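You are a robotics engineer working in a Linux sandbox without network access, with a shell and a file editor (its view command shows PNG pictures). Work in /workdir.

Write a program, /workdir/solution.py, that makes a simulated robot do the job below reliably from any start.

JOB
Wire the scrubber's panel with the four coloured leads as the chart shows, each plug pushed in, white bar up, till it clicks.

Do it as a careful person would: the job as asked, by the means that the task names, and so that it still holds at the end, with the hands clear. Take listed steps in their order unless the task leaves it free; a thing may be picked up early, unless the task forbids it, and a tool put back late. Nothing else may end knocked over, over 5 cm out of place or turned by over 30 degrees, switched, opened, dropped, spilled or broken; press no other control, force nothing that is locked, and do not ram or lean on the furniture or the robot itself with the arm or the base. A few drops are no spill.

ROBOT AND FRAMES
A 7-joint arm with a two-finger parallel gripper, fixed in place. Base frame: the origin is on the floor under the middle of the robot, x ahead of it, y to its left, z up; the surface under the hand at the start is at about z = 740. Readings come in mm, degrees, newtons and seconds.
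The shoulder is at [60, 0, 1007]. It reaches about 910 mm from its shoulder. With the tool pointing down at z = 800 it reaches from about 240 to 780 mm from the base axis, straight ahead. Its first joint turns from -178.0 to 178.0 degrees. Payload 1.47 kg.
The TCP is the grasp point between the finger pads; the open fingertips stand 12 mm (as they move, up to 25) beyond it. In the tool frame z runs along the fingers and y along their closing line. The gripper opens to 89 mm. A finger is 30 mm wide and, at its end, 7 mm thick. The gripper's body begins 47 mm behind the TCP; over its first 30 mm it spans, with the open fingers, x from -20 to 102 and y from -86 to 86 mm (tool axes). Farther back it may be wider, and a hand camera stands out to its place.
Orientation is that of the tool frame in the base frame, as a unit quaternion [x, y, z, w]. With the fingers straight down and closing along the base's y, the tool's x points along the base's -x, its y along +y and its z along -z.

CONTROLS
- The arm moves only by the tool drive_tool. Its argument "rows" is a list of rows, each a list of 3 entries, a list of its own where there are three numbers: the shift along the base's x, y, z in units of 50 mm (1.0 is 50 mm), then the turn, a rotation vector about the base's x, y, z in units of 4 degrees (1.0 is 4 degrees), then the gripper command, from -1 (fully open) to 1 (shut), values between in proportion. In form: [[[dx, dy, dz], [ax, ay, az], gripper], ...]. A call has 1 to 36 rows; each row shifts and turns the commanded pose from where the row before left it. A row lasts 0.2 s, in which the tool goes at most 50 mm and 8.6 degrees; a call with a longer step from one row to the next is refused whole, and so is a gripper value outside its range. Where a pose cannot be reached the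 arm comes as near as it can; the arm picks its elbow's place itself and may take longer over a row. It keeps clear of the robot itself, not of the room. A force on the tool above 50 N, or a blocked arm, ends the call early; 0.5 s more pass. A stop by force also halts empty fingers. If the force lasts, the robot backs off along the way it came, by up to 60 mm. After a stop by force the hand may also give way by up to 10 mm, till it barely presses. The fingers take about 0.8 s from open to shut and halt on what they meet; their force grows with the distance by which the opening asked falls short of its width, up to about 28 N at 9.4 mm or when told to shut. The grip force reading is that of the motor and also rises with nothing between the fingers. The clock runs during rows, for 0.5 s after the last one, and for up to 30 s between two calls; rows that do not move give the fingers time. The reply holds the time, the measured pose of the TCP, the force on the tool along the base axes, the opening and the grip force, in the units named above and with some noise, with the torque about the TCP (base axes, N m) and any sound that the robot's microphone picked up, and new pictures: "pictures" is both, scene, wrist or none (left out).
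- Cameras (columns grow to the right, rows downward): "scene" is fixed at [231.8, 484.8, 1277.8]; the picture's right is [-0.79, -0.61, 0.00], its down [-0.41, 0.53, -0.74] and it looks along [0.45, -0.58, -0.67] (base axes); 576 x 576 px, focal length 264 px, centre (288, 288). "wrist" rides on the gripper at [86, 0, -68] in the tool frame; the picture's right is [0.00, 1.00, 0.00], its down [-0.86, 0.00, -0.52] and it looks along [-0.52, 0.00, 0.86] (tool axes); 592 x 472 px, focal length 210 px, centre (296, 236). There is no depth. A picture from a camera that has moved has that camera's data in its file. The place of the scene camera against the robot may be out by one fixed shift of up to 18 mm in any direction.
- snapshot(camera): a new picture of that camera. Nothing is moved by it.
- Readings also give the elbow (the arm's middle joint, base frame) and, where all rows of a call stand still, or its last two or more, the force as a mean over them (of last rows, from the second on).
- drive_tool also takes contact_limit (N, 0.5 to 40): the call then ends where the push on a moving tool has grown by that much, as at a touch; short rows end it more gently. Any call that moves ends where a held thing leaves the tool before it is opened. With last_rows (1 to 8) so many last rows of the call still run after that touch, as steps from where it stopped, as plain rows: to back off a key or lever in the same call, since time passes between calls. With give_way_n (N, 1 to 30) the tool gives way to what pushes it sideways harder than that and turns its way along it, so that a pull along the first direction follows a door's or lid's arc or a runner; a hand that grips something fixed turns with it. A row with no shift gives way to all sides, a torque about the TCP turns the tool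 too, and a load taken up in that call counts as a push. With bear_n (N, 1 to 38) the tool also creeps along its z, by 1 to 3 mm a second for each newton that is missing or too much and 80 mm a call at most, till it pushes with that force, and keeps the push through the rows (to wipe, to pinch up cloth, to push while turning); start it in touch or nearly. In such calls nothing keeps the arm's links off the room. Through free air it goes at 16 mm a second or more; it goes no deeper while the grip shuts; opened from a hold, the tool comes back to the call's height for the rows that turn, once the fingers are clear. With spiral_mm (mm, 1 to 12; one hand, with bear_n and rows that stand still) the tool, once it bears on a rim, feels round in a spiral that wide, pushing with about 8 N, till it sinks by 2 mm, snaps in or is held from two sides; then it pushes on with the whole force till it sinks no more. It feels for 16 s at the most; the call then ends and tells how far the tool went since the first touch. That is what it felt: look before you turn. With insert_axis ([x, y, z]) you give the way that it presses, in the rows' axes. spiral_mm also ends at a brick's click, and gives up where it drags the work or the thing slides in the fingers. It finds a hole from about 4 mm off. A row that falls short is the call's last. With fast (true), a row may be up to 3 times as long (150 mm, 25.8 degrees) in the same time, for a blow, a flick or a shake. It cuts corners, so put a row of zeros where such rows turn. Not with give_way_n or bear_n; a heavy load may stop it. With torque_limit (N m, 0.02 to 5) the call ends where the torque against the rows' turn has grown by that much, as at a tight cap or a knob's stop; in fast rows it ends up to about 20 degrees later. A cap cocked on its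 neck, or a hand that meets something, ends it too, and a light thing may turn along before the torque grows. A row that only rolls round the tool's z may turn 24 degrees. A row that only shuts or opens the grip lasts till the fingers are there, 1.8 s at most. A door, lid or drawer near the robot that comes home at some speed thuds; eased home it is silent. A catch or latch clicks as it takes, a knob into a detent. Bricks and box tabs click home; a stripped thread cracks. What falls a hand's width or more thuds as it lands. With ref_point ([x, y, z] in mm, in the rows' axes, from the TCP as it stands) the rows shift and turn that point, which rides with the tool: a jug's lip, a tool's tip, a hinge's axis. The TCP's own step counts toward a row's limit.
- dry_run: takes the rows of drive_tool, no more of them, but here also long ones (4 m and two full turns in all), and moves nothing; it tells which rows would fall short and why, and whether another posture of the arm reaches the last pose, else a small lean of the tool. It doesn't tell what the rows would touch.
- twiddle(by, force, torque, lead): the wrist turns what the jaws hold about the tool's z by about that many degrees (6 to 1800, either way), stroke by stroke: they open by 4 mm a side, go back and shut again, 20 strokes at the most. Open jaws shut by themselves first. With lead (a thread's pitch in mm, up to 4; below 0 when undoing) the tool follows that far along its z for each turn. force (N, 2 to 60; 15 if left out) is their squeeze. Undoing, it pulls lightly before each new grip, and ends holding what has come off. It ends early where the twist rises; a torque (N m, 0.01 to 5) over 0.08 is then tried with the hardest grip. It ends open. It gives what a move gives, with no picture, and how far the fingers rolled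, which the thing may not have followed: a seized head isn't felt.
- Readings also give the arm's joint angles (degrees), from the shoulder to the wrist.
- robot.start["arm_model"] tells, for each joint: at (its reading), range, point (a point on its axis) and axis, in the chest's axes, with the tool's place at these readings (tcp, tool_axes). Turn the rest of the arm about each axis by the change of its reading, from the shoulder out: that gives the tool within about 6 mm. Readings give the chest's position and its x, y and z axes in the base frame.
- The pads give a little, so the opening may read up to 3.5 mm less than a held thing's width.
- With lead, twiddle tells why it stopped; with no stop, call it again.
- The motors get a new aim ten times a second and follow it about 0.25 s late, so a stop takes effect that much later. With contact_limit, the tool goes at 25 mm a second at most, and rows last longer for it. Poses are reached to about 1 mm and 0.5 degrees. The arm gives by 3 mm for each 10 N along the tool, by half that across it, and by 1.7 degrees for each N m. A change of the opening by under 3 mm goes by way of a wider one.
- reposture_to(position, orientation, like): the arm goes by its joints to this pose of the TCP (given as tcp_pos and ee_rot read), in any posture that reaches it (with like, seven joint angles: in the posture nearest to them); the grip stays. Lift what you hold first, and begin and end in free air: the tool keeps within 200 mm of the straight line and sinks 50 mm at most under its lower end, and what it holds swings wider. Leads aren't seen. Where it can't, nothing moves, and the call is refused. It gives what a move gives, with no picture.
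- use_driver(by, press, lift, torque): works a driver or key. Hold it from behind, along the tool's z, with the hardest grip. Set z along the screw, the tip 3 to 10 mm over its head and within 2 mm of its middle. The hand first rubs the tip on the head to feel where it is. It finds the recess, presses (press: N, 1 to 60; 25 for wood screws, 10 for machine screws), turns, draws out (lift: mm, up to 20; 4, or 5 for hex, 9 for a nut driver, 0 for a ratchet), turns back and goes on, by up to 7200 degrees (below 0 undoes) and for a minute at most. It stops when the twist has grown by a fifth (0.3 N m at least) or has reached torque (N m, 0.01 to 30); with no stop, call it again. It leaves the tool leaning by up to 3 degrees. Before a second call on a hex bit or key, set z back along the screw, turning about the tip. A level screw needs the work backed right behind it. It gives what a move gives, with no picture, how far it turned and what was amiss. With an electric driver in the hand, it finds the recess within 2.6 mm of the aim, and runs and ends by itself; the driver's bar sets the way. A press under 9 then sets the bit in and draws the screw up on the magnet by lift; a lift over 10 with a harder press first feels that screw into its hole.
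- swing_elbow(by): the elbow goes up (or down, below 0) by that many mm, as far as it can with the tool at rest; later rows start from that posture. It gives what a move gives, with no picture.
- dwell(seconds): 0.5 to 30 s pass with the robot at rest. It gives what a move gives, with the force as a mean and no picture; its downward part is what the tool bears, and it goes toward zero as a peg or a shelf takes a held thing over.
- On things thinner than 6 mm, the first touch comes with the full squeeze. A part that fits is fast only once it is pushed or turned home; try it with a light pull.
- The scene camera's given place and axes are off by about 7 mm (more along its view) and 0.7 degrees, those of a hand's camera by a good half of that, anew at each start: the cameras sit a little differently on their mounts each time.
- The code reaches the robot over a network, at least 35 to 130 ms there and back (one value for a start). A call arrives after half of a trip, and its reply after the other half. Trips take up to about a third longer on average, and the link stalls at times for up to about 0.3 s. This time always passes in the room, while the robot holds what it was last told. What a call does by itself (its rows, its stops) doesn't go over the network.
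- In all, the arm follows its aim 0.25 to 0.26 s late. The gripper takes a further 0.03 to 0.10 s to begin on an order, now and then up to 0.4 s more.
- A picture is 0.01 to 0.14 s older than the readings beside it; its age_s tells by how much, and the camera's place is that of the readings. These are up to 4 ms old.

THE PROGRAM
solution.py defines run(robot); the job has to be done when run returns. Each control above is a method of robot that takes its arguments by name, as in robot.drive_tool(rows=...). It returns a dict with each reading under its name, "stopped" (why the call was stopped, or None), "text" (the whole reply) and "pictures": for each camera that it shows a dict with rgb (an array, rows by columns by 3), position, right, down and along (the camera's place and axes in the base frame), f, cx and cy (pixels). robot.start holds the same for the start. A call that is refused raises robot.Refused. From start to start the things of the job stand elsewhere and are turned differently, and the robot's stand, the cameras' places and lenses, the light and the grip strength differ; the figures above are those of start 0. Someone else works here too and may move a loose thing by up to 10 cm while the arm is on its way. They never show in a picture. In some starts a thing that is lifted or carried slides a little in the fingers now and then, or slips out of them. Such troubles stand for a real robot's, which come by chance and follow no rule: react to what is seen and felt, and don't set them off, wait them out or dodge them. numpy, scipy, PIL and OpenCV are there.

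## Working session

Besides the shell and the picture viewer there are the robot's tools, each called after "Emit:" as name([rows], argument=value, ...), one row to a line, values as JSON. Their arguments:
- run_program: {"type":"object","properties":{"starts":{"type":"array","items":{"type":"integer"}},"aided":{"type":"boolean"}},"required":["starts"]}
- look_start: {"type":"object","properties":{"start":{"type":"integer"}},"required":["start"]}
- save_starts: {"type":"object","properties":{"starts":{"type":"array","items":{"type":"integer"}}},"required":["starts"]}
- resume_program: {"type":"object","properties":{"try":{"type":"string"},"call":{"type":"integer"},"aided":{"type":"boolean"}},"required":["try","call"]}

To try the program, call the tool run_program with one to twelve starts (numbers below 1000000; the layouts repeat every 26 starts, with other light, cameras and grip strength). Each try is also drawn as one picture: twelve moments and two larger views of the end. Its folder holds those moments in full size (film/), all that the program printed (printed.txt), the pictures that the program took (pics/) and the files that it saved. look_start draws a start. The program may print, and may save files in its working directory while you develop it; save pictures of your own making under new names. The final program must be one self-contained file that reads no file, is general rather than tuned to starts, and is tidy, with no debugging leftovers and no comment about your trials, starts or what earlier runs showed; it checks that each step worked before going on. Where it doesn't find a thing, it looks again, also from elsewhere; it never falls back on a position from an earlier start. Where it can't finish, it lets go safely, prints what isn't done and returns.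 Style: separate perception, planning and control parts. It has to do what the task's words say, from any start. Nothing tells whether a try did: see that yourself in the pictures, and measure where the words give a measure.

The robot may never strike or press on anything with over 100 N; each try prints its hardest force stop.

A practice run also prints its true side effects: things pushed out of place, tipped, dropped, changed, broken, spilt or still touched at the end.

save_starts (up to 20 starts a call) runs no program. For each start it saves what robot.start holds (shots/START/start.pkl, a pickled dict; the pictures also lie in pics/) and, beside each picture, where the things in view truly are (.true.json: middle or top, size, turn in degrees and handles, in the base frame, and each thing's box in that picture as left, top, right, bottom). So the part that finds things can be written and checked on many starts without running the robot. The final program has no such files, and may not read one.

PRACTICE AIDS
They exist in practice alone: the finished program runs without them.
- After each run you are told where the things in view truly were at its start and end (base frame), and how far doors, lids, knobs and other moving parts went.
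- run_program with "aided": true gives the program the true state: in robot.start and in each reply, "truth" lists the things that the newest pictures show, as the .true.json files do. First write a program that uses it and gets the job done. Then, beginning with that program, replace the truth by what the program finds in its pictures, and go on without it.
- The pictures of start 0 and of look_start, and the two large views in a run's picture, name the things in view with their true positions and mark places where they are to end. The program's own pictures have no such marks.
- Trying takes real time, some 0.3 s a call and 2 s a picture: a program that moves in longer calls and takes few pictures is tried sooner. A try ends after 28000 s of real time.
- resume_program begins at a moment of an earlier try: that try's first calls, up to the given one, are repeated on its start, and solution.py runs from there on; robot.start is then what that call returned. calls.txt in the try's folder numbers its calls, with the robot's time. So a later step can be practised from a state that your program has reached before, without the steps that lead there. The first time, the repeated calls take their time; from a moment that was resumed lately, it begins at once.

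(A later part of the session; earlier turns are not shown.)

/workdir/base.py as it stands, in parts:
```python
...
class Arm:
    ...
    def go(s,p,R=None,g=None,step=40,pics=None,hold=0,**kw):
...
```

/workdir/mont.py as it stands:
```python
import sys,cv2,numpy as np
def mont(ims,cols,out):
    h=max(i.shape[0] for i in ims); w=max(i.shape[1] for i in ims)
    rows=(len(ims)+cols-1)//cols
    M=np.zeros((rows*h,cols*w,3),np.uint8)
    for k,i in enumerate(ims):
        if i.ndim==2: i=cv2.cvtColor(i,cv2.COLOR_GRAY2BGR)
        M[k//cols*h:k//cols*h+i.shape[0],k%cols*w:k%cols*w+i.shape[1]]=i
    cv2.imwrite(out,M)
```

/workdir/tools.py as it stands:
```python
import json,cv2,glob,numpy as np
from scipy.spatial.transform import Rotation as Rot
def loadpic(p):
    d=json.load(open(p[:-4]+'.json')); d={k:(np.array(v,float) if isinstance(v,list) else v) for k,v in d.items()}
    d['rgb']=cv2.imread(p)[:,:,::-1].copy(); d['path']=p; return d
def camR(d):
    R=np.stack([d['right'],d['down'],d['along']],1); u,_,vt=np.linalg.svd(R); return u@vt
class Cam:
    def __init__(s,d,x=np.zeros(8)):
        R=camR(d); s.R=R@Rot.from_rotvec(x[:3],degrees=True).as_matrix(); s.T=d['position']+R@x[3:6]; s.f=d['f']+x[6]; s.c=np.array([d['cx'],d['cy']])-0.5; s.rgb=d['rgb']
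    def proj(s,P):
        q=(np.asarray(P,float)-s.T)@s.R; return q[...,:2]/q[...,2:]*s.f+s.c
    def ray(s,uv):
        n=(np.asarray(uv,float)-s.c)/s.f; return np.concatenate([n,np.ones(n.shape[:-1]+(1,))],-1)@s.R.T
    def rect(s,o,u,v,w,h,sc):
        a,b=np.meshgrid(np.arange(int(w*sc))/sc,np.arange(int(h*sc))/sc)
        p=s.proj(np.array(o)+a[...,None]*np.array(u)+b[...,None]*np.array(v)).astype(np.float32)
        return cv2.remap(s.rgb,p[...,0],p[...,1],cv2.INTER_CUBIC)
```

```bash
mkdir -p /workdir/src; cd /workdir; cat > src/a_model.py <<'E'
"""Wires the scrubber's panel as its chart shows.

The file has four parts: the shapes of the things, perception, planning and control.
Lengths are in mm, angles in degrees, and a pose is a 4 x 4 matrix.

Panel frame: the origin is on the table under the middle of the sockets' fronts; x points into
the sockets, y to the left, z up.
Plug frame: the origin is the plug's middle; x points along its nose, z to its white bar.
"""
import itertools
from dataclasses import dataclass

import cv2
import numpy as np
from scipy.optimize import least_squares
from scipy.spatial.transform import Rotation

# ======================================================================================
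# Shapes
# ======================================================================================

TABLE_Z = 740.0
SHOULDER = np.array([60.0, 0.0, 1007.0])

SOCKET_NAMES = ("PUMP", "VALVE", "1", "2", "3", "4", "FLOAT", "HOURS")
SOCKET_Y = (290.0, 190.0, 75.0, 25.0, -25.0, -75.0, -190.0, -290.0)
SOCKET_Z = 40.0
LABEL_X = 14.0

# The leads' colours, as red, green and blue relative to the table's colour.
COLOURS = {
    "red": np.array([1.10, 0.37, 0.39]),
    "yellow": np.array([1.30, 1.15, 0.38]),
    "green": np.array([0.35, 0.90, 0.59]),
    "blue": np.array([0.33, 0.55, 1.20]),
}

PLUG_FRONT, PLUG_BACK, PLUG_TIP = 12.0, -14.0, 23.0
PLUG_HALF_WIDTH, PLUG_HALF_HEIGHT = 10.5, 8.0

FULL_GAP = 89.0
FINGER_HALF_WIDTH = 15.0


def pose(position=(0, 0, 0), yaw=0.0, pitch=0.0, roll=0.0):
    """A pose whose x axis is turned left by yaw and raised by pitch, then rolled about itself."""
    matrix = np.eye(4)
    matrix[:3, :3] = Rotation.from_euler("ZYX", [yaw, -pitch, roll], degrees=True).as_matrix()
    matrix[:3, 3] = position
    return matrix


def nudge(step):
    """The pose for a shift (first three numbers) and a rotation vector (last three)."""
    matrix = np.eye(4)
    matrix[:3, :3] = cv2.Rodrigues(np.radians(np.asarray(step[3:6], float)))[0]
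    matrix[:3, 3] = step[:3]
    return matrix


def shifted(frame, shift):
    moved = frame.copy()
    moved[:3, 3] += shift
    return moved


def inverse(frame):
    return np.linalg.inv(frame)


def transform(frame, points):
    return np.asarray(points, float) @ frame[:3, :3].T + frame[:3, 3]


def heading(frame):
    return np.degrees(np.arctan2(frame[1, 0], frame[0, 0]))


def wrap(angle):
    return (angle + 180.0) % 360.0 - 180.0


def corners(xs, ys, zs):
    return np.array(list(itertools.product(xs, ys, zs)), float)


def socket_pose(socket):
    """The pose of a plug that is home in this socket."""
    return pose([-PLUG_FRONT, SOCKET_Y[socket], SOCKET_Z])


# The hand frame is the tool frame turned over: its origin is the TCP, x points away from the
# camera and z from the fingertips up to the wrist. A level hand has its fingers straight down.
TOOL_IN_HAND = np.diag([-1.0, 1.0, -1.0, 1.0])


def finger_length(gap):
    """How far the fingertips stand below the TCP at this opening."""
    return float(np.interp(gap, [0, 22, 40, 65, FULL_GAP], [25.0, 25.0, 23.8, 19.5, 12.0]))


def finger_boxes(gap):
    """Boxes (x, y and z ranges, hand frame) around both fingers: tips, shanks and knuckles."""
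    tip, inner = -finger_length(gap), gap / 2
    left = [
        ((-15, 15), (inner, inner + 7), (tip, tip + 16)),
        ((-15, 15), (inner, inner + 14), (tip + 16, tip + 38)),
        ((-18, 18), (inner, inner + 24), (tip + 38, tip + 54)),
        ((-20, 20), (min(inner, 15), min(inner + 42, 86)), (tip + 54, tip + 66)),
    ]
    return left + [(xs, (-ys[1], -ys[0]), zs) for xs, ys, zs in left]
E
cat > src/b_perception.py <<'E'


# ======================================================================================
# Perception
# ======================================================================================

class View:
    """A picture of the hand's camera, with the camera's pose in some frame."""

    def __init__(self, picture, gap):
        axes = np.stack([picture["right"], picture["down"], picture["along"]], axis=1)
        left, _, right = np.linalg.svd(axes)
        self.reported = np.eye(4)
        self.reported[:3, :3], self.reported[:3, 3] = left @ right, picture["position"]
        self.camera = self.reported
        self.focal = float(picture["f"])
        self.centre = np.array([picture["cx"], picture["cy"]]) - 0.5
        self.rgb = np.asarray(picture["rgb"], np.float32)
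        self.grey = self.rgb.mean(axis=2)
        self.free = self._beside_hand(gap)
        self.tint = self.leads = None

    def _beside_hand(self, gap):
        """Marks the pixels that the hand itself does not cover."""
        hand = pose([-86, 0, 68]) @ np.array(
            [[0, 0.857, 0.515, 0], [1, 0, 0, 0], [0, 0.515, -0.857, 0], [0, 0, 0, 1]])
        covered = np.zeros(self.grey.shape, np.uint8)
        for box in finger_boxes(gap) + [((-20, 20), (-86, 86), (42, 60))]:
            outline = self.project(corners(*box), hand).astype(np.int32)
            cv2.fillConvexPoly(covered, cv2.convexHull(outline), 1)
        covered[int(self.centre[1] + 0.75 * self.focal):] = 1
        return cv2.dilate(covered, np.ones((17, 17), np.uint8)) == 0

    def project(self, points, camera=None):
        camera = self.camera if camera is None else camera
        local = (points - camera[:3, 3]) @ camera[:3, :3]
        return local[..., :2] / np.maximum(local[..., 2:], 1e-3) * self.focal + self.centre

    def read(self, image, pixels):
        """The image's values at these pixels (a 2-D grid of them); zero outside the picture."""
        pixels = np.clip(pixels, -9, 9999).astype(np.float32)
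        return cv2.remap(image.astype(np.float32), pixels, None, cv2.INTER_LINEAR)

    def sees(self, pixels):
        return self.read(self.free, pixels) > 0.99

    def sort_colours(self, table_colour):
        """Sets the picture relative to the table's colour and marks each lead's pixels."""
        self.tint = self.rgb / table_colour.astype(np.float32)
        smooth = cv2.GaussianBlur(self.tint, (0, 0), 0.7)
        level = smooth.mean(axis=2)
        chroma = smooth - level[..., None]
        strength = np.linalg.norm(chroma, axis=2) + 1e-6
        self.leads = {}
        for name, colour in COLOURS.items():
            hue = colour - colour.mean()
            likeness = chroma @ (hue / np.linalg.norm(hue)).astype(np.float32) / strength
            vivid = strength > 0.5 * np.linalg.norm(hue) / colour.mean() * level
            self.leads[name] = (likeness > 0.94) & vivid & (strength > 0.11)


def plane_grid(xs, ys, z):
    """Points of a level plane, as rows (x) by columns (y) by 3."""
    x, y = np.meshgrid(xs, ys, indexing="ij")
    return np.stack([x, y, np.full_like(x, z)], axis=-1)


# ---- The panel -----------------------------------------------------------------------

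def panel_pattern():
    """Points of the panel (x, y, z) that look light (+1) or dark (-1)."""
    points = []
    for y in SOCKET_Y:
        points += [(7, y - 6, 52, 1), (7, y + 6, 52, 1), (0, y, 41, -1), (0, y, 30, 1)]
        if abs(y) < 100:
            points += [(LABEL_X, y + side, z, 1) for side in (-9, 9) for z in (63, 77)]
        else:
            points += [(LABEL_X, y + side, 77, 0.5) for side in (-25, 0, 25)]
    points += [(LABEL_X, y, z, -1) for y in range(-100, 101, 50) for z in (30, 52, 63, 77)]
    for y in range(-80, 81, 32):
        points += [(27, y, 88, 1), (42, y, 88, 1), (16, y, 88, -1), (55, y, 88, -1)]
    return np.array(points, float)


def search_panel(view, step=4.0, span=620.0):
    """Tries all places and turns around the camera. Returns the panel's rough pose and a score."""
    pattern = panel_pattern()
    border = int(310 / step)
    xs, ys = (view.camera[axis, 3] + np.arange(-span - 310, span + 310, step) for axis in (0, 1))
    shade = np.log(cv2.GaussianBlur(view.grey, (0, 0), 0.8) + 15)
    shade -= shade.mean()
    planes = {}
    for z in set(pattern[:, 2]):
        pixels = view.project(plane_grid(xs, ys, TABLE_Z + z))
        seen = view.sees(pixels).astype(np.float32)
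        value = view.read(shade, pixels) * seen
        planes[z] = (seen, value, value * value)
    rows, columns = len(xs) - 2 * border, len(ys) - 2 * border
    bearing = np.degrees(np.arctan2(view.camera[1, 2], view.camera[0, 2]))
    best = (-1.0, np.eye(4))
    for yaw in bearing + np.arange(-75, 76, 3):
        offsets = np.round(transform(pose(yaw=yaw), pattern[:, :3]) / step).astype(int) + border
        sums = {sign: np.zeros((3, rows, columns), np.float32) for sign in set(pattern[:, 3])}
        for (row, column, _), (_, _, z, sign) in zip(offsets, pattern):
            for total, plane in zip(sums[sign], planes[z]):
                total += plane[row:row + rows, column:column + columns]
        count, value, square = sum(sums.values())
        signs, product, _ = sum(sign * total for sign, total in sums.items())
        sign_square = sum(sign * sign * total[0] for sign, total in sums.items())
        count = count + 1e-3
        spread = (square - value ** 2 / count + 0.04 * count) * (sign_square - signs ** 2 / count)
        score = (product - signs * value / count) / np.sqrt(np.maximum(spread, 1e-3))
        score *= np.sqrt(count / len(pattern))
        row, column = np.unravel_index(score.argmax(), score.shape)
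        if score[row, column] > best[0]:
            best = (score[row, column], pose([xs[row + border], ys[column + border], TABLE_Z], yaw))
    return best[1], float(best[0])


def panel_edges():
    """Points on the rims of the labels and sockets, each with the way to its lighter side."""
    edges = []

    def rim(x, y, z, half_width, half_height, inward, across, upward):
        for side in (-1, 1):
            edges.extend((x, y + side * half_width, z + up, 0, -side * inward, 0) for up in upward)
            edges.extend((x, y + over, z + side * half_height, 0, 0, -side * inward) for over in across)

    for y in SOCKET_Y:
        if abs(y) < 100:
            rim(LABEL_X, y, 70, 13, 13, 1, (-8, -3, 3, 8), (-8, -3, 3, 8))
        else:
            rim(LABEL_X, y, 70, 37, 12, 1, (-30, -15, 0, 15, 30), ())
        rim(0, y, SOCKET_Z, 9, 6, -1, (-6, 6), (-3, 0, 3))
        edges.extend((0, y + over, SOCKET_Z - 12, 0, 0, 1) for over in (-9, 0, 9))
    edges = np.array(edges, float)
    return edges[:, :3], edges[:, 3:]


def match_edges(view, camera, reach):
    """Seeks each of the panel's edges within reach (mm) of where this camera pose puts it."""
    points, lighter = panel_edges()
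    pixels = view.project(points, camera)
    along = view.project(points + np.cross(lighter, [1, 0, 0]), camera) - pixels
    along /= np.linalg.norm(along, axis=1, keepdims=True) + 1e-9
    normal = along[:, ::-1] * [1, -1]
    scale = ((view.project(points + lighter, camera) - pixels) * normal).sum(axis=1)
    normal *= np.sign(scale)[:, None]
    offsets = np.arange(-10, 10.1, 0.25)
    line = pixels[:, None] + offsets[None, :, None] * normal[:, None]
    smooth = cv2.GaussianBlur(view.grey, (0, 0), 0.6)
    profile = sum(view.read(smooth, line + side * along[:, None]) for side in (-1, 0, 1)) / 3
    slope = np.zeros_like(profile)
    slope[:, 2:-2] = profile[:, 4:] - profile[:, :-4]
    near = np.abs(offsets) <= np.clip(reach * np.abs(scale), 1.5, 8)[:, None]
    peak = np.where(near, slope, -999).argmax(axis=1)
    before, top, after = (slope[np.arange(len(peak)), peak + k] for k in (-1, 0, 1))
    found = offsets[peak] + 0.125 * (before - after) / np.minimum(before - 2 * top + after, -1e-3)
    tried = view.sees(pixels[None])[0] & (np.abs(scale) > 0.35)
    good = tried & (top > 5) & (top >= before) & (top >= after)
    return points[good], (pixels + found[:, None] * normal)[good], normal[good], tried.sum()


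@dataclass
class Calibration:
    panel: np.ndarray   # the panel's pose in the base frame
    mount: np.ndarray   # the camera's true pose relative to its reported one
    agreement: float    # the share of the panel's edges that lie where these two put them

    def camera(self, view):
        return inverse(self.panel) @ view.reported @ self.mount


def calibrate(views, panel):
    """Fits the panel's pose and the error of the camera's mount to the edges in these views."""
    def model(x):
        return Calibration(panel @ pose(x[:3], x[3]), nudge(x[4:10]), 0.0)

    def misfit(x, matches):
        fit = model(x)
        errors = [((view.project(points, fit.camera(view)) - pixels) * normal).sum(axis=1) + x[10]
                  for view, (points, pixels, normal, _) in zip(views, matches)]
        height = fit.panel[2, 3] - TABLE_Z
        return np.concatenate(errors + [x[4:7] / 12, x[7:10] / 1.2, [height / 5, x[10]]])

    x = np.zeros(11)
    for reach in (9, 7, 5, 3, 2, 2):
        matches = [match_edges(view, model(x).camera(view), reach) for view in views]
        result = least_squares(misfit, x, args=(matches,), loss="cauchy", f_scale=0.2 * reach)
        x = result.x
    fit = model(x)
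    fit.agreement = (np.abs(result.fun[:-8]) < 0.6).sum() / max(sum(m[3] for m in matches), 60)
    return fit


def table_colour(views):
    """The usual colour of the table in front of the panel."""
    grid = plane_grid(np.arange(-220.0, -40, 6), np.arange(-320.0, 320, 6), 0)
    samples = [view.read(view.rgb, view.project(grid))[view.sees(view.project(grid))] for view in views]
    return np.median(np.concatenate(samples), axis=0)


# ---- The chart -----------------------------------------------------------------------

def read_chart(view):
    """Returns the colour for each socket, or None.

    Under the chart's row of terminals eight coloured wires begin, in the order of the sockets.
    Many lines are drawn across the picture; those that cross just these eight have a vote.
    """
    names = list(COLOURS)
    smooth = cv2.GaussianBlur(view.tint, (0, 0), 0.6)
    chroma = smooth - smooth.mean(axis=2, keepdims=True)
    ys, slopes = np.arange(400.0, -400, -1), np.arange(-0.2, 0.21, 0.02)
    votes = {}
    for height, slope in itertools.product(np.arange(130.0, 340, 3), slopes):
        zs = height + slope * ys
        line = np.stack([140 + 0.58 * zs, ys, zs], axis=-1)
        pixels = view.project(line[None])
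        seen = view.sees(pixels)[0]
        if seen.sum() < 300:
            continue
        tint = view.read(chroma, pixels)[0][seen]
        tint -= np.median(tint, axis=0)
        inked = np.concatenate([[0], np.linalg.norm(tint, axis=1) > 0.22, [0]]).astype(int)
        runs = np.flatnonzero(np.diff(inked)).reshape(-1, 2)
        if len(runs) != 8 or np.diff(runs).max() > 20:
            continue
        hues = np.array([colour - colour.mean() for colour in COLOURS.values()])
        hues /= np.linalg.norm(hues, axis=1, keepdims=True)
        order = tuple(names[(hues @ tint[a:b].mean(axis=0)).argmax()] for a, b in runs)
        if sorted(order[2:6]) == sorted(order[:2] + order[6:]) == sorted(names):
            votes[order] = votes.get(order, 0) + 1
    winner = max(votes, key=votes.get, default=None)
    return winner if winner and votes[winner] >= max(4, 0.9 * sum(votes.values())) else None
E
cat > build.sh <<'E'
cd /workdir; cat src/*.py > main.py
E
sh build.sh; cat > t1.py <<'E'
from main import *
import pickle,time
from mont import mont
from tools import loadpic
import glob
ims=[]; out={}
for i in range(26):
    d=pickle.load(open(f'shots/{i}/start.pkl','rb')); v=View(d['pictures']['wrist'],d['finger_gap'])
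    t=time.time(); P,s=search_panel(v); t=time.time()-t
    c=calibrate([v],P); out[i]=c.panel
    print(i,P[:3,3].round(),round(heading(P)),round(s,2),'%.1fs'%t,c.panel[:3,3].round(1),round(heading(c.panel),1),round(c.agreement,2))
    im=v.rgb[:,:,::-1].astype(np.uint8).copy(); im[~v.free]=im[~v.free]//2+np.uint8([60,0,60])
    for p in v.project(transform(P,panel_pattern()[:,:3])): cv2.circle(im,tuple(p.round().astype(int)),1,(0,0,255),-1)
    ims.append(im[::-1,::-1][:330])
mont(ims[:6],3,'v/a.png'); pickle.dump(out,open('panels.pkl','wb'))
L=sorted(glob.glob('runs/004_start0/pics/*wrist.png'))[:14]
V=[View(loadpic(p),88.7) for p in L]
c=calibrate(V,out[0]); print(c.panel[:3,3],heading(c.panel),c.mount[:3,3],Rotation.from_matrix(c.mount[:3,:3]).as_rotvec(degrees=True),c.agreement)
E=[]
for v in V:
    pts,px,n,_=match_edges(v,c.camera(v),2); e=((v.project(pts,c.camera(v))-px)*n).sum(1); print(len(e),np.median(abs(e)).round(2),end='; ')
    dep=((pts-c.camera(v)[:3,3])@c.camera(v)[:3,2])
    P_,Lg=panel_edges()
    for p,ee,dd in zip(pts,e,dep):
        k=np.argmin(abs(P_-p).sum(1)); y=min(SOCKET_Y,key=lambda y:abs(y-p[1]))
        E.append(((p[0],abs(y)<100,tuple(Lg[k]+0),p[2] if Lg[k][2] else p[1]-y),ee))
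print()
for k in sorted(set(e[0] for e in E)): print([float(k[0]),k[1],[int(q) for q in k[2]],float(k[3])],np.median([e[1] for e in E if e[0]==k]).round(2))
E
python3 t1.py
```

```text
Traceback (most recent call last):
  File "/workdir/t1.py", line 9, in <module>
    t=time.time(); P,s=search_panel(v); t=time.time()-t
                       ~~~~~~~~~~~~^^^
  File "/workdir/main.py", line 217, in search_panel
    total += plane[row:row + rows, column:column + columns]
ValueError: operands could not be broadcast together with shapes (311,311) (311,0) (311,311) 
```

View /workdir/v/a.png

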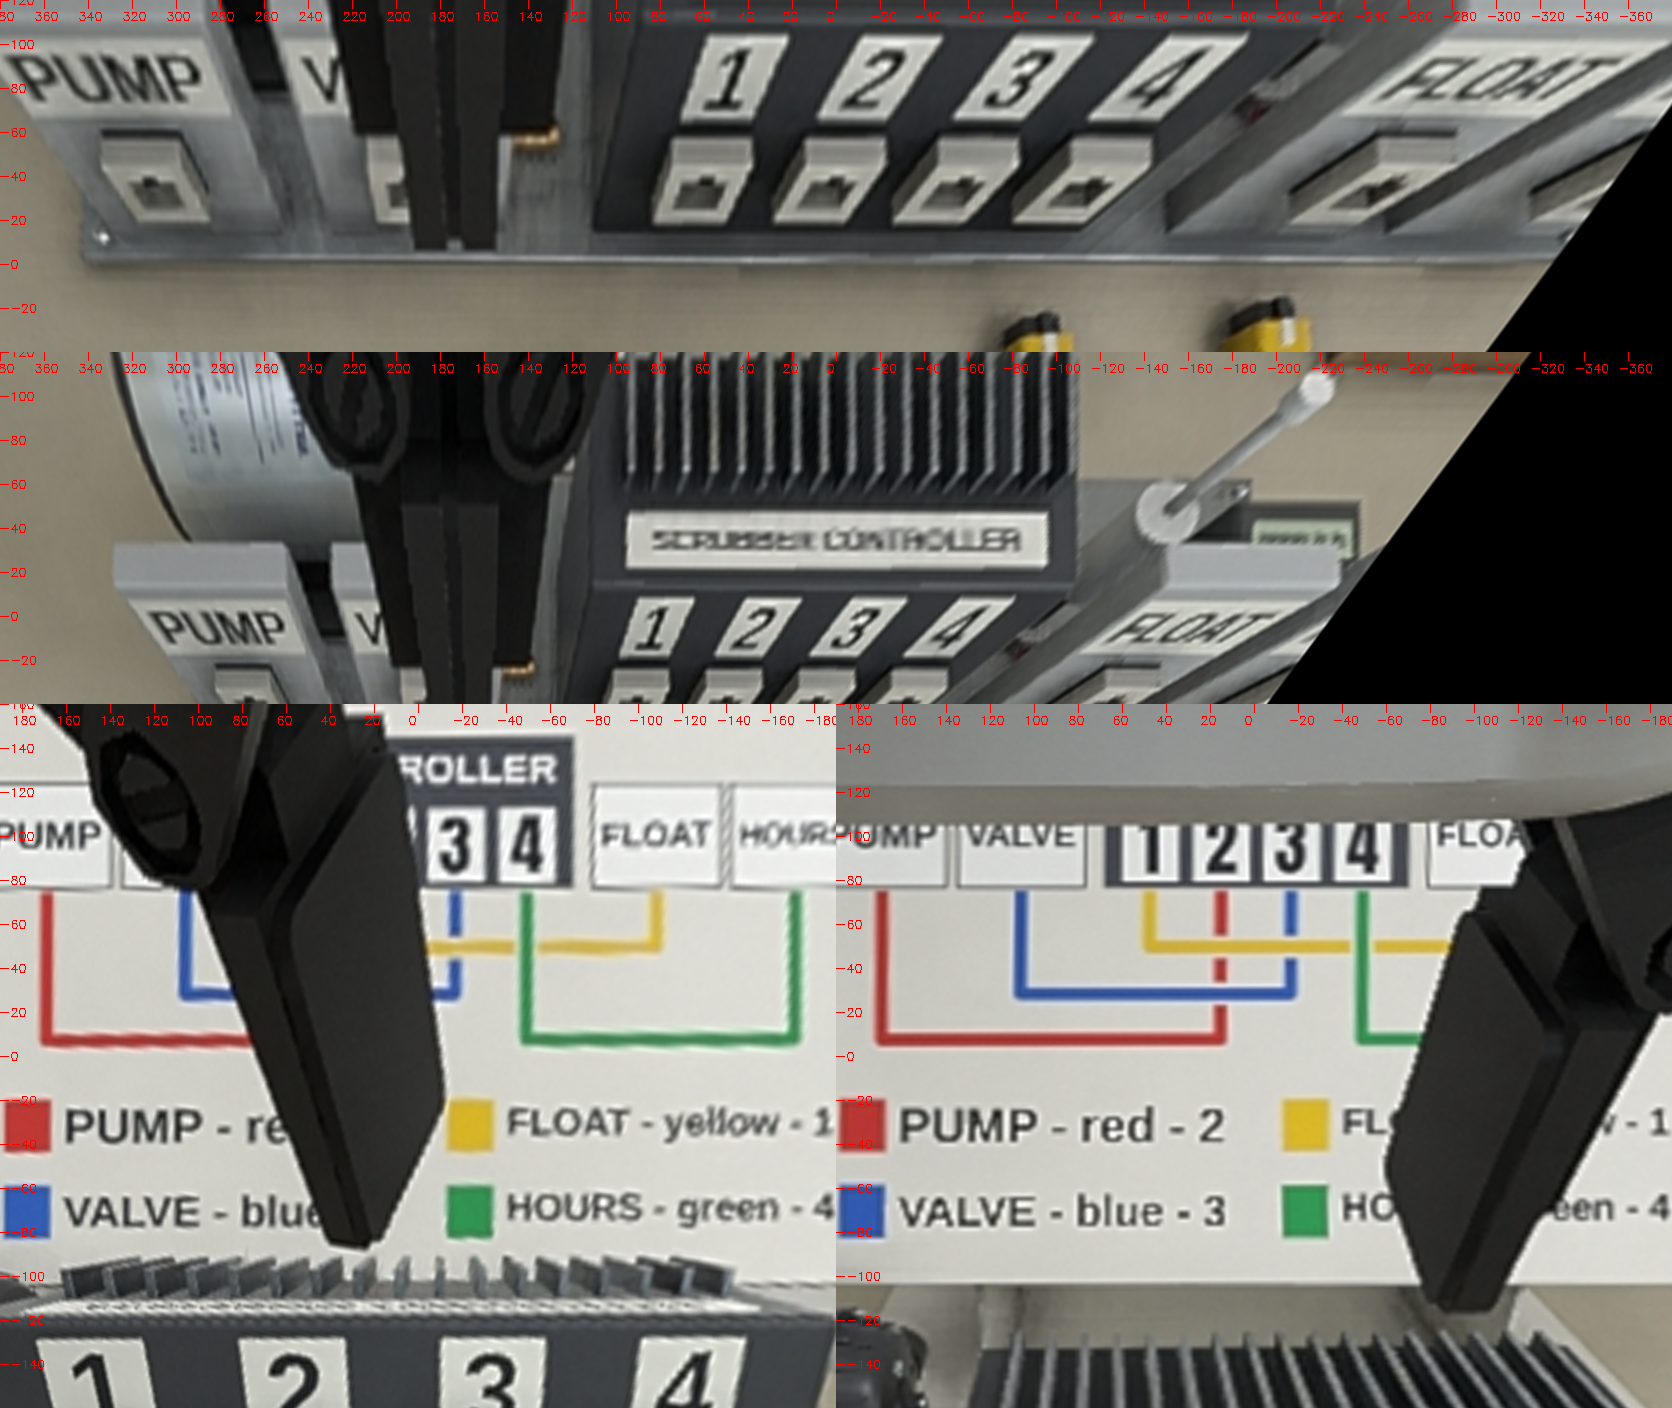

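```bash
cd /workdir; sed -i 's/310/320/g' src/b_perception.py; sh build.sh; python3 t1.py
```

```text
0 [574. -46. 740.] 0 0.78 2.2s [572.6 -46.1 739.9] 0.2 1.0
1 [ 578. -205.  740.] 0 0.72 1.6s [ 577.7 -203.   739.9] 0.1 0.96
2 [512. 442. 740.] 45 0.77 1.8s [512.  444.1 739.8] 44.6 0.99
3 [590. 372. 740.] 45 0.62 1.9s [-652.3 1664.4  740.1] -132.7 0.05
4 [626. 272. 740.] 45 0.67 1.6s [619.2 266.3 740.3] 45.4 1.0
5 [579. 367. 740.] 45 0.81 1.8s [579.7 367.8 739.7] 45.0 1.0
6 [620. 333. 740.] 45 0.71 1.6s [620.7 333.4 739.6] 45.1 1.0
7 [588. 292. 740.] 45 0.67 1.6s [526.5 258.1 740. ] 20.8 0.22
8 [551. 407. 740.] 45 0.75 1.6s [548.1 407.2 740.2] 45.1 0.45
9 [514. 369. 740.] 45 0.8 2.1s [511.4 369.9 739.5] 44.8 0.97
10 [551. 336. 740.] 45 0.69 2.2s [544.8 336.9 740. ] 44.8 0.38
11 [579. -97. 740.] 0 0.75 2.3s [575.9 -97.4 740. ] -0.2 1.0
12 [582. 370. 740.] 45 0.74 2.1s [581.3 370.6 739.5] 44.9 0.98
13 [512. 375. 740.] 45 0.71 2.2s [509.9 376.1 739.8] 45.3 0.92
14 [ 575. -203.  740.] 0 0.77 2.2s [ 578.1 -200.6  740. ] -0.2 0.92
15 [550. 411. 740.] 45 0.72 1.7s [544.8 413.2 740.1] 45.0 0.75
16 [506. 378. 740.] 45 0.68 1.6s [513.9 378.1 739.5] 45.3 0.83
17 [547. 338. 740.] 45 0.74 1.7s [544.8 337.7 739.5] 45.2 0.99
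18 [ 574. -166.  740.] 0 0.52 1.7s [ 577.4 -159.7  739.6] -0.5 0.92
19 [577. 376. 740.] 45 0.73 1.6s [585.9 374.7 739.8] 45.0 0.42
20 [574. 360. 740.] 45 0.68 1.8s [580.4 365.7 739.5] 44.6 1.0
21 [610. 272. 740.] 45 0.76 1.9s [616.  272.4 739.7] 45.1 0.38
22 [480. 399. 740.] 45 0.73 2.3s [476.7 400.6 739.6] 44.4 0.95
23 [546. 404. 740.] 45 0.74 1.8s [547.1 404.1 739.5] 44.6 0.99
24 [ 580. -159.  740.] 0 0.69 1.8s [ 576.9 -152.8  740. ] -0.4 0.47
25 [548. 408. 740.] 45 0.69 2.3s [545.4 403.7 740.2] 44.8 1.0
[574.26823297 -50.99619834 740.0400526 ] 0.017796538779556233 [-3.812384    0.10720578  1.13618276] [-0.10705736 -0.13201481  0.14725921] 0.9261576971214017
96 0.19; 64 0.26; 114 0.25; 127 0.27; 127 0.23; 127 0.26; 113 0.23; 65 0.26; 116 0.17; 128 0.22; 124 0.24; 94 0.26; 148 0.32; 152 0.23; 
[0.0, False, [0, -1, 0], -9.0] 0.09
[0.0, False, [0, 0, -1], 34.0] 0.23
[0.0, False, [0, 0, 1], 28.0] -0.21
[0.0, False, [0, 0, 1], 46.0] 0.04
[0.0, False, [0, 1, 0], 9.0] 0.17
[0.0, True, [0, -1, 0], -9.0] 0.11
[0.0, True, [0, 0, -1], 34.0] 0.29
[0.0, True, [0, 0, 1], 28.0] -0.09
[0.0, True, [0, 0, 1], 46.0] -0.03
[0.0, True, [0, 1, 0], 9.0] 0.19
[14.0, False, [0, 0, -1], 82.0] -0.07
[14.0, False, [0, 0, 1], 58.0] 0.22
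[14.0, True, [0, -1, 0], 13.0] 0.24
[14.0, True, [0, 0, -1], 83.0] 0.09
[14.0, True, [0, 0, 1], 57.0] 0.49
[14.0, True, [0, 1, 0], -13.0] 0.24
```

```bash
cd /workdir; cat > src/c_plugs.py <<'E'


# ---- Plugs ---------------------------------------------------------------------------

def plug_parts():
    """The convex parts of a plug, each as its corner points."""
    back, front, wide, high, bevel = PLUG_BACK, PLUG_FRONT, PLUG_HALF_WIDTH, PLUG_HALF_HEIGHT, 1.2
    full = [(back, front), (-wide, wide), (-high, high)]
    inset = [(low + bevel, top - bevel) for low, top in full]
    body = [corners(*(full[k] if k == axis else inset[k] for k in range(3))) for axis in range(3)]

    def rings(*sections):
        angles = np.arange(8) * np.pi / 4
        return np.array([(x, r * np.cos(a), r * np.sin(a)) for x, r in sections for a in angles])

    parts = {
        "body": np.concatenate(body),
        "nose": corners((front, PLUG_TIP), (-8.4, 8.4), (-5.4, 5.4)),
        "rib": corners((front, PLUG_TIP), (-2.5, 2.5), (5.0, 7.8)),
        "bar": corners((0.5, front), (-2.5, 2.5), (high + 0.2,)),
        "boot": rings((back, 4.8), (-23, 3.4)),
        "cable": rings((-23, 2.3), (-33, 2.3)),
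    }
    for axis, side in itertools.product(range(3), (0, 1)):
        parts[axis, side] = corners(*((full[k][side],) if k == axis else full[k] for k in range(3)))
    return parts


PLUG_PARTS = plug_parts()


class Patch:
    """The piece of a picture around one plug, to be compared with drawings of a plug."""

    # What the layers of a drawing are expected to hold of the lead's colour and of grey:
    # background, the body's three faces in sight, bar, black parts, cable.
    EXPECTED = np.array([[0, 0.85], [0.8, 0], [0.8, 0], [0.8, 0], [0, 1.3], [0, 0.3], [0.85, 0]])
    FIRMNESS = np.array([0.3, 0.02, 0.02, 0.02, 0.2, 1.0, 0.05])

    def __init__(self, view, colour, middle, radius=36.0, in_hand=False):
        self.view, self.in_hand = view, in_hand
        ball = middle + radius * corners(*[(-0.62, 0.62)] * 3)
        outline = view.project(np.concatenate([ball, middle + radius * np.r_[np.eye(3), -np.eye(3)]]))
        inside = np.zeros(view.grey.shape, np.uint8)
        cv2.fillConvexPoly(inside, cv2.convexHull(np.clip(outline, -999, 1999).astype(np.int32)), 1)
        stride = max(1, int(np.sqrt(inside.sum() / 1500)))
        foreign = sum(mask for name, mask in view.leads.items() if name != colour).astype(np.uint8)
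        usable = (inside > 0) & (cv2.dilate(foreign, np.ones((5, 5), np.uint8)) == 0)
        rows, columns = np.nonzero((usable if in_hand else usable & view.free)[::stride, ::stride])
        self.pixels = np.stack([columns, rows], axis=1) * float(stride)
        smooth = cv2.GaussianBlur(view.tint, (0, 0), 0.5 * stride)[::stride, ::stride]
        basis = np.stack([COLOURS[colour], np.ones(3)])
        self.content = smooth[rows, columns] @ np.linalg.pinv(basis)
        self.blur = 0.55 * np.hypot(0.8, 0.5 * stride)
        self.area = max(len(rows), 1)

    def _cover(self, outline):
        hull = cv2.convexHull(outline.astype(np.float32))[:, 0].astype(float)
        if len(hull) < 3:
            return np.zeros(len(self.pixels))
        normal = (np.roll(hull, -1, axis=0) - hull)[:, ::-1] * [1, -1]
        normal /= np.linalg.norm(normal, axis=1, keepdims=True)
        outside = (normal @ self.pixels.T - (hull * normal).sum(axis=1)[:, None]).max(axis=0)
        return 0.5 - 0.5 * np.tanh(outside / (2 * self.blur))

    def draw(self, plug):
        """How much of each pixel each layer covers, with the plug at this pose."""
        camera = inverse(plug) @ self.view.camera
        eye = camera[:3, 3]

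        def cover(part):
            return self._cover(self.view.project(PLUG_PARTS[part], camera))

        layers = np.zeros((len(self.EXPECTED), len(self.pixels)))
        layers[0] = 1

        def paint(layer, share):
            layers[:] *= 1 - share
            layers[layer] += share

        def paint_end(front):
            if front:
                paint(5, np.maximum(cover("nose"), cover("rib")))
            else:
                paint(6, cover("cable"))
                paint(5, cover("boot"))

        in_front = {True: eye[0] > PLUG_FRONT, False: eye[0] < PLUG_BACK}
        for front in (True, False):
            if not in_front[front]:
                paint_end(front)
        shown = [in_front[True] or in_front[False], abs(eye[1]) > PLUG_HALF_WIDTH,
                 abs(eye[2]) > PLUG_HALF_HEIGHT]
        faces = np.array([(cover((axis, int(eye[axis] > 0))) + 1e-4) * shown[axis] for axis in range(3)])
        body = cover("body")
        layers *= 1 - body
        layers[1:4] += body * faces / (faces.sum(axis=0) + 1e-9)
        if eye[2] > PLUG_HALF_HEIGHT:
            paint(4, cover("bar"))
        for front in (True, False):
            if in_front[front]:
                paint_end(front)
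        return layers

    def misfit(self, plug):
        """The difference between the picture and the best shading of a plug at this pose."""
        layers = self.draw(plug)
        firmness = self.FIRMNESS * self.area * (0.002 if self.in_hand else 0.04)
        system = layers @ layers.T + np.diag(firmness)
        change = np.linalg.solve(system, layers @ (self.content - layers.T @ self.EXPECTED))
        errors = np.concatenate([layers.T @ (self.EXPECTED + change) - self.content,
                                 np.sqrt(firmness)[:, None] * change])
        errors *= [1.0, 0.05 if self.in_hand else 0.6]
        return (errors / np.sqrt(1 + np.abs(errors) / 0.3)).ravel()

    def blank_cost(self):
        """What is left unexplained if there is no plug at all."""
        errors = (self.content - [0, np.median(self.content[:, 1])]) * [1.0, 0.6]
        return (errors ** 2 / (1 + np.abs(errors) / 0.3)).sum()


def refine_plug(patches, start, freedom, rounds=8):
    """Adjusts a plug's pose to the patches. Returns the pose and what is left unexplained.

    freedom tells how far each of the six ways to move (in the plug's frame) may plausibly go.
    """
    free = np.flatnonzero(freedom)
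    stiffness = 0.35 / np.asarray(freedom, float)[free]
    probe = np.array([0.2, 0.2, 0.2, 0.8, 0.8, 0.8])[free]

    def place(x):
        step = np.zeros(6)
        step[free] = x
        return start @ nudge(step)

    def misfit(x):
        return np.concatenate([patch.misfit(place(x)) for patch in patches] + [stiffness * x])

    x = np.zeros(len(free))
    errors = misfit(x)
    for _ in range(rounds):
        slopes = np.stack([(misfit(x + step) - errors) / step.sum() for step in np.diag(probe)], axis=1)
        step = -np.linalg.lstsq(slopes, errors, rcond=None)[0]
        trials = [(x + gain * step, misfit(x + gain * step)) for gain in (1.0, 2.0)]
        better = min(trials, key=lambda trial: trial[1] @ trial[1])
        if better[1] @ better[1] > 0.9995 * (errors @ errors):
            break
        x, errors = better
    return place(x), float(errors @ errors)


@dataclass
class Plug:
    colour: str
    pose: np.ndarray
    match: float        # the share of the picture's contrast there that a plug explains

    @property
    def place(self):
        return self.pose[:3, 3]

    @property
    def roll(self):
        return np.degrees(np.arctan2(self.pose[2, 1], self.pose[2, 2]))

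    @property
    def pitch(self):
        return np.degrees(np.arcsin(self.pose[2, 0]))


def patches_of(views, colour, middle):
    """The patches of those views that show this spot, the best first."""
    near = middle + corners((-14, 14), (-14, 14), (0,))
    views = [view for view in views if view.sees(view.project(near)[None]).all()]
    views.sort(key=lambda view: np.linalg.norm(view.camera[:3, 3] - middle))
    return [patch for patch in (Patch(view, colour, middle) for view in views[:3]) if patch.area > 100]


def measure_plug(views, colour, middle):
    """Fits a plug, lying any way up, to what the views show around this spot."""
    patches = patches_of(views, colour, middle)
    if not patches:
        return None
    guesses = []
    for roll in (0, 90, -90, 180):
        height = PLUG_HALF_WIDTH if abs(roll) == 90 else PLUG_HALF_HEIGHT
        poses = [pose([*middle[:2], max(height, middle[2])], yaw, 0, roll) for yaw in range(0, 360, 20)]
        start = min(poses, key=lambda guess: (patches[0].misfit(guess) ** 2).sum())
        guesses += [start] if roll else [start, start @ pose(yaw=180)]
    loose = [15, 15, 15, 40, 40, 40] if len(patches) > 1 else [15, 15, 1, 5, 5, 40]
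    rough = [refine_plug(patches[:2], guess, loose, rounds=3) for guess in guesses]
    rough.sort(key=lambda fit: fit[1])
    close = [fit[0] for fit in rough[:3] if fit[1] < 1.3 * rough[0][1]]
    best, cost = min((refine_plug(patches, guess, loose) for guess in close), key=lambda fit: fit[1])
    return Plug(colour, best, 1 - cost / sum(patch.blank_cost() for patch in patches))


def coloured_spots(views, colour, seated):
    """Places on the table where this colour is as thick as a plug, the plainest first."""
    step = 2.0
    xs, ys = np.arange(-480, 24, step), np.arange(-720, 720, step)
    grid = plane_grid(xs, ys, PLUG_HALF_HEIGHT)
    disc = cv2.getStructuringElement(cv2.MORPH_ELLIPSE, (11, 11)).astype(np.float32)
    total, weight = np.zeros(grid.shape[:2]), np.zeros(grid.shape[:2])
    for view in views:
        free = view.free.astype(np.uint8)
        for socket in seated:
            outline = view.project(transform(socket_pose(socket), 1.25 * PLUG_PARTS["body"]))
            cv2.fillConvexPoly(free, cv2.convexHull(np.clip(outline, -999, 1999).astype(np.int32)), 0)
        pixels = view.project(grid)
        nearness = (200 / np.linalg.norm(grid - view.camera[:3, 3], axis=2)) ** 6
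        nearness *= cv2.filter2D(view.read(free, pixels), -1, disc / disc.sum()) > 0.7
        ink = view.read(view.leads[colour] & (free > 0), pixels)
        total += nearness * cv2.filter2D(ink, -1, disc / disc.sum())
        weight += nearness
    thickness = cv2.GaussianBlur(total / (weight + 1e-4), (0, 0), 2.0)
    spots = []
    while thickness.max() > 0.36 and len(spots) < 5:
        row, column = np.unravel_index(thickness.argmax(), thickness.shape)
        spots.append(grid[row, column])
        cv2.circle(thickness, (int(column), int(row)), 10, 0, -1)
    return spots


def find_plugs(views, colour, count, seated):
    """Up to count loose plugs of this colour."""
    found = []
    for spot in coloured_spots(views, colour, seated):
        plug = measure_plug(views, colour, spot)
        if plug and plug.match > 0.5 and all(np.linalg.norm(plug.place - other.place) > 15 for other in found):
            found.append(plug)
        if sum(other.match > 0.7 for other in found) >= count:
            break
    return sorted(found, key=lambda plug: -plug.match)[:count]


def measure_held(view, colour, hand, expected):
    """The pose, in the hand's frame, of the plug between the fingers; None if there is none."""
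    patch = Patch(view, colour, transform(hand, expected[:3, 3]), radius=30.0, in_hand=True)
    if (patch.content[:, 0] > 0.25).mean() < 0.04:
        return None
    starts = [hand @ expected @ pose([x, 0, z]) for x, z in ((0, 0), (4, -3), (-4, -3))]
    fits = [refine_plug([patch], start, [15, 1, 15, 0, 40, 0]) for start in starts]
    best, cost = min(fits, key=lambda fit: fit[1])
    return inverse(hand) @ best, cost / (patch.content[:, 0] ** 2).sum()
E
sh build.sh; cat > t2.py <<'E'
from main import *
import pickle,time,glob
from mont import mont
from tools import loadpic
out=pickle.load(open('panels.pkl','rb'))
L=sorted(glob.glob('runs/004_start0/pics/*wrist.png'))[:14]
V=[View(loadpic(p),88.7) for p in L]
c=calibrate(V,out[0])
def prep(p,gap=88.7):
    v=View(loadpic(p),gap); v.camera=c.camera(v); return v
S=[prep('runs/003_start0/pics/000_wrist.png'),prep('runs/003_start0/pics/013_wrist.png',0)]
tc=table_colour(S); print(tc)
for v in S: v.sort_colours(tc)
for SS in (S,S[:1]):
  for col in COLOURS:
    t=time.time()
    for p in find_plugs(SS,col,2,[]): print(col,transform(c.panel,p.place).round(1),'yaw %.1f pitch %.1f roll %.1f match %.2f'%(heading(p.pose),p.pitch,p.roll,p.match),'%.1fs'%(time.time()-t))
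for n in ('017',):
    v=prep(f'runs/004_start0/pics/{n}_wrist.png'); v.sort_colours(tc); t=time.time(); print(read_chart(v),time.time()-t)
hands={'009':([471.6,214.2,766.4],[0.021,1,-.001,.004]),'010':([470.7,213.2,815.5],[0.021,1,-.001,.004]),'015':([526,139,798.8],[0,1,0,-.001]),'020':([542.2,140,798.7],[0,1,0,-.001]),'046':([557,140.1,798.4],[0,1,-.002,-.006])}
ims=[]
for n,(p,q) in hands.items():
    v=prep(f'runs/005_start0/pics/{n}_wrist.png',22); v.sort_colours(tc)
    T=np.eye(4); T[:3,:3]=Rotation.from_quat(q).as_matrix(); T[:3,3]=p; H=inverse(c.panel)@T@TOOL_IN_HAND
    t=time.time(); h,cost=measure_held(v,'blue',H,pose([5.4,0,-18.4])); print(n,h[:3,3].round(2),Plug('',h,0).pitch.round(1),cost,(H@h)[:3,3].round(1),time.time()-t)
E
python3 t2.py
```

```text
[154.36572 147.75195 129.77295]
red [493.   83.1 748.2] yaw -38.3 pitch 0.2 roll 1.5 match 0.89 2.3s
red [428.2   2.4 748.8] yaw -37.7 pitch 1.9 roll 3.3 match 0.87 2.3s
yellow [ 528.2 -238.9  750.3] yaw 5.0 pitch 0.6 roll 0.5 match 0.84 2.3s
yellow [ 521.1 -135.8  750.6] yaw 5.7 pitch 2.2 roll 0.9 match 0.84 2.3s
green [461.9 -74.8 750.3] yaw 1.5 pitch 1.9 roll 2.7 match 0.86 2.4s
green [ 458.  -183.2  750.5] yaw -1.2 pitch 0.6 roll 1.3 match 0.85 2.4s
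blue [489.9 318.5 744. ] yaw -4.6 pitch -2.1 roll 2.8 match 0.91 6.0s
blue [476.  212.7 747. ] yaw -5.9 pitch -0.5 roll 2.4 match 0.91 6.0s
red [492.4  83.4 748.1] yaw -37.1 pitch -2.5 roll 0.8 match 0.92 1.0s
red [427.5   2.4 748.1] yaw -38.1 pitch -1.3 roll 0.3 match 0.88 1.0s
yellow [ 521.9 -137.6  748.6] yaw 5.0 pitch 1.0 roll 1.7 match 0.85 1.1s
yellow [ 528.5 -241.3  748.2] yaw 3.7 pitch -0.2 roll 0.6 match 0.85 1.1s
green [462.1 -76.  748.3] yaw 0.4 pitch 0.7 roll 2.9 match 0.90 1.2s
green [ 458.3 -185.3  748.2] yaw -1.8 pitch -0.1 roll 2.2 match 0.87 1.2s
blue [487.6 315.4 747.9] yaw -4.6 pitch -2.0 roll 1.3 match 0.92 5.3s
blue [475.1 212.3 748.3] yaw -6.4 pitch -0.1 roll 2.8 match 0.91 5.3s
None 2.1028635501861572
009 [  8.8   -1.16 -21.13] 0.9 0.0700795084605682 [-93.7 263.6   5.3] 0.35740208625793457
010 [ 10.14  -0.86 -22.58] 1.4 0.07924673282946441 [-93.2 262.9  53. ] 0.34650230407714844
015 [  9.68  -0.64 -22.11] 0.1 0.06973053922821615 [-38.6 189.4  36.6] 0.33070993423461914
020 [  9.06  -0.8  -21.54] -0.0 0.07366915096877784 [-23.  190.2  37.1] 0.36934661865234375
046 [  8.43  -0.88 -21.41] -1.7 0.07318952014950612 [ -9.  190.1  36.9] 0.2719740867614746
```

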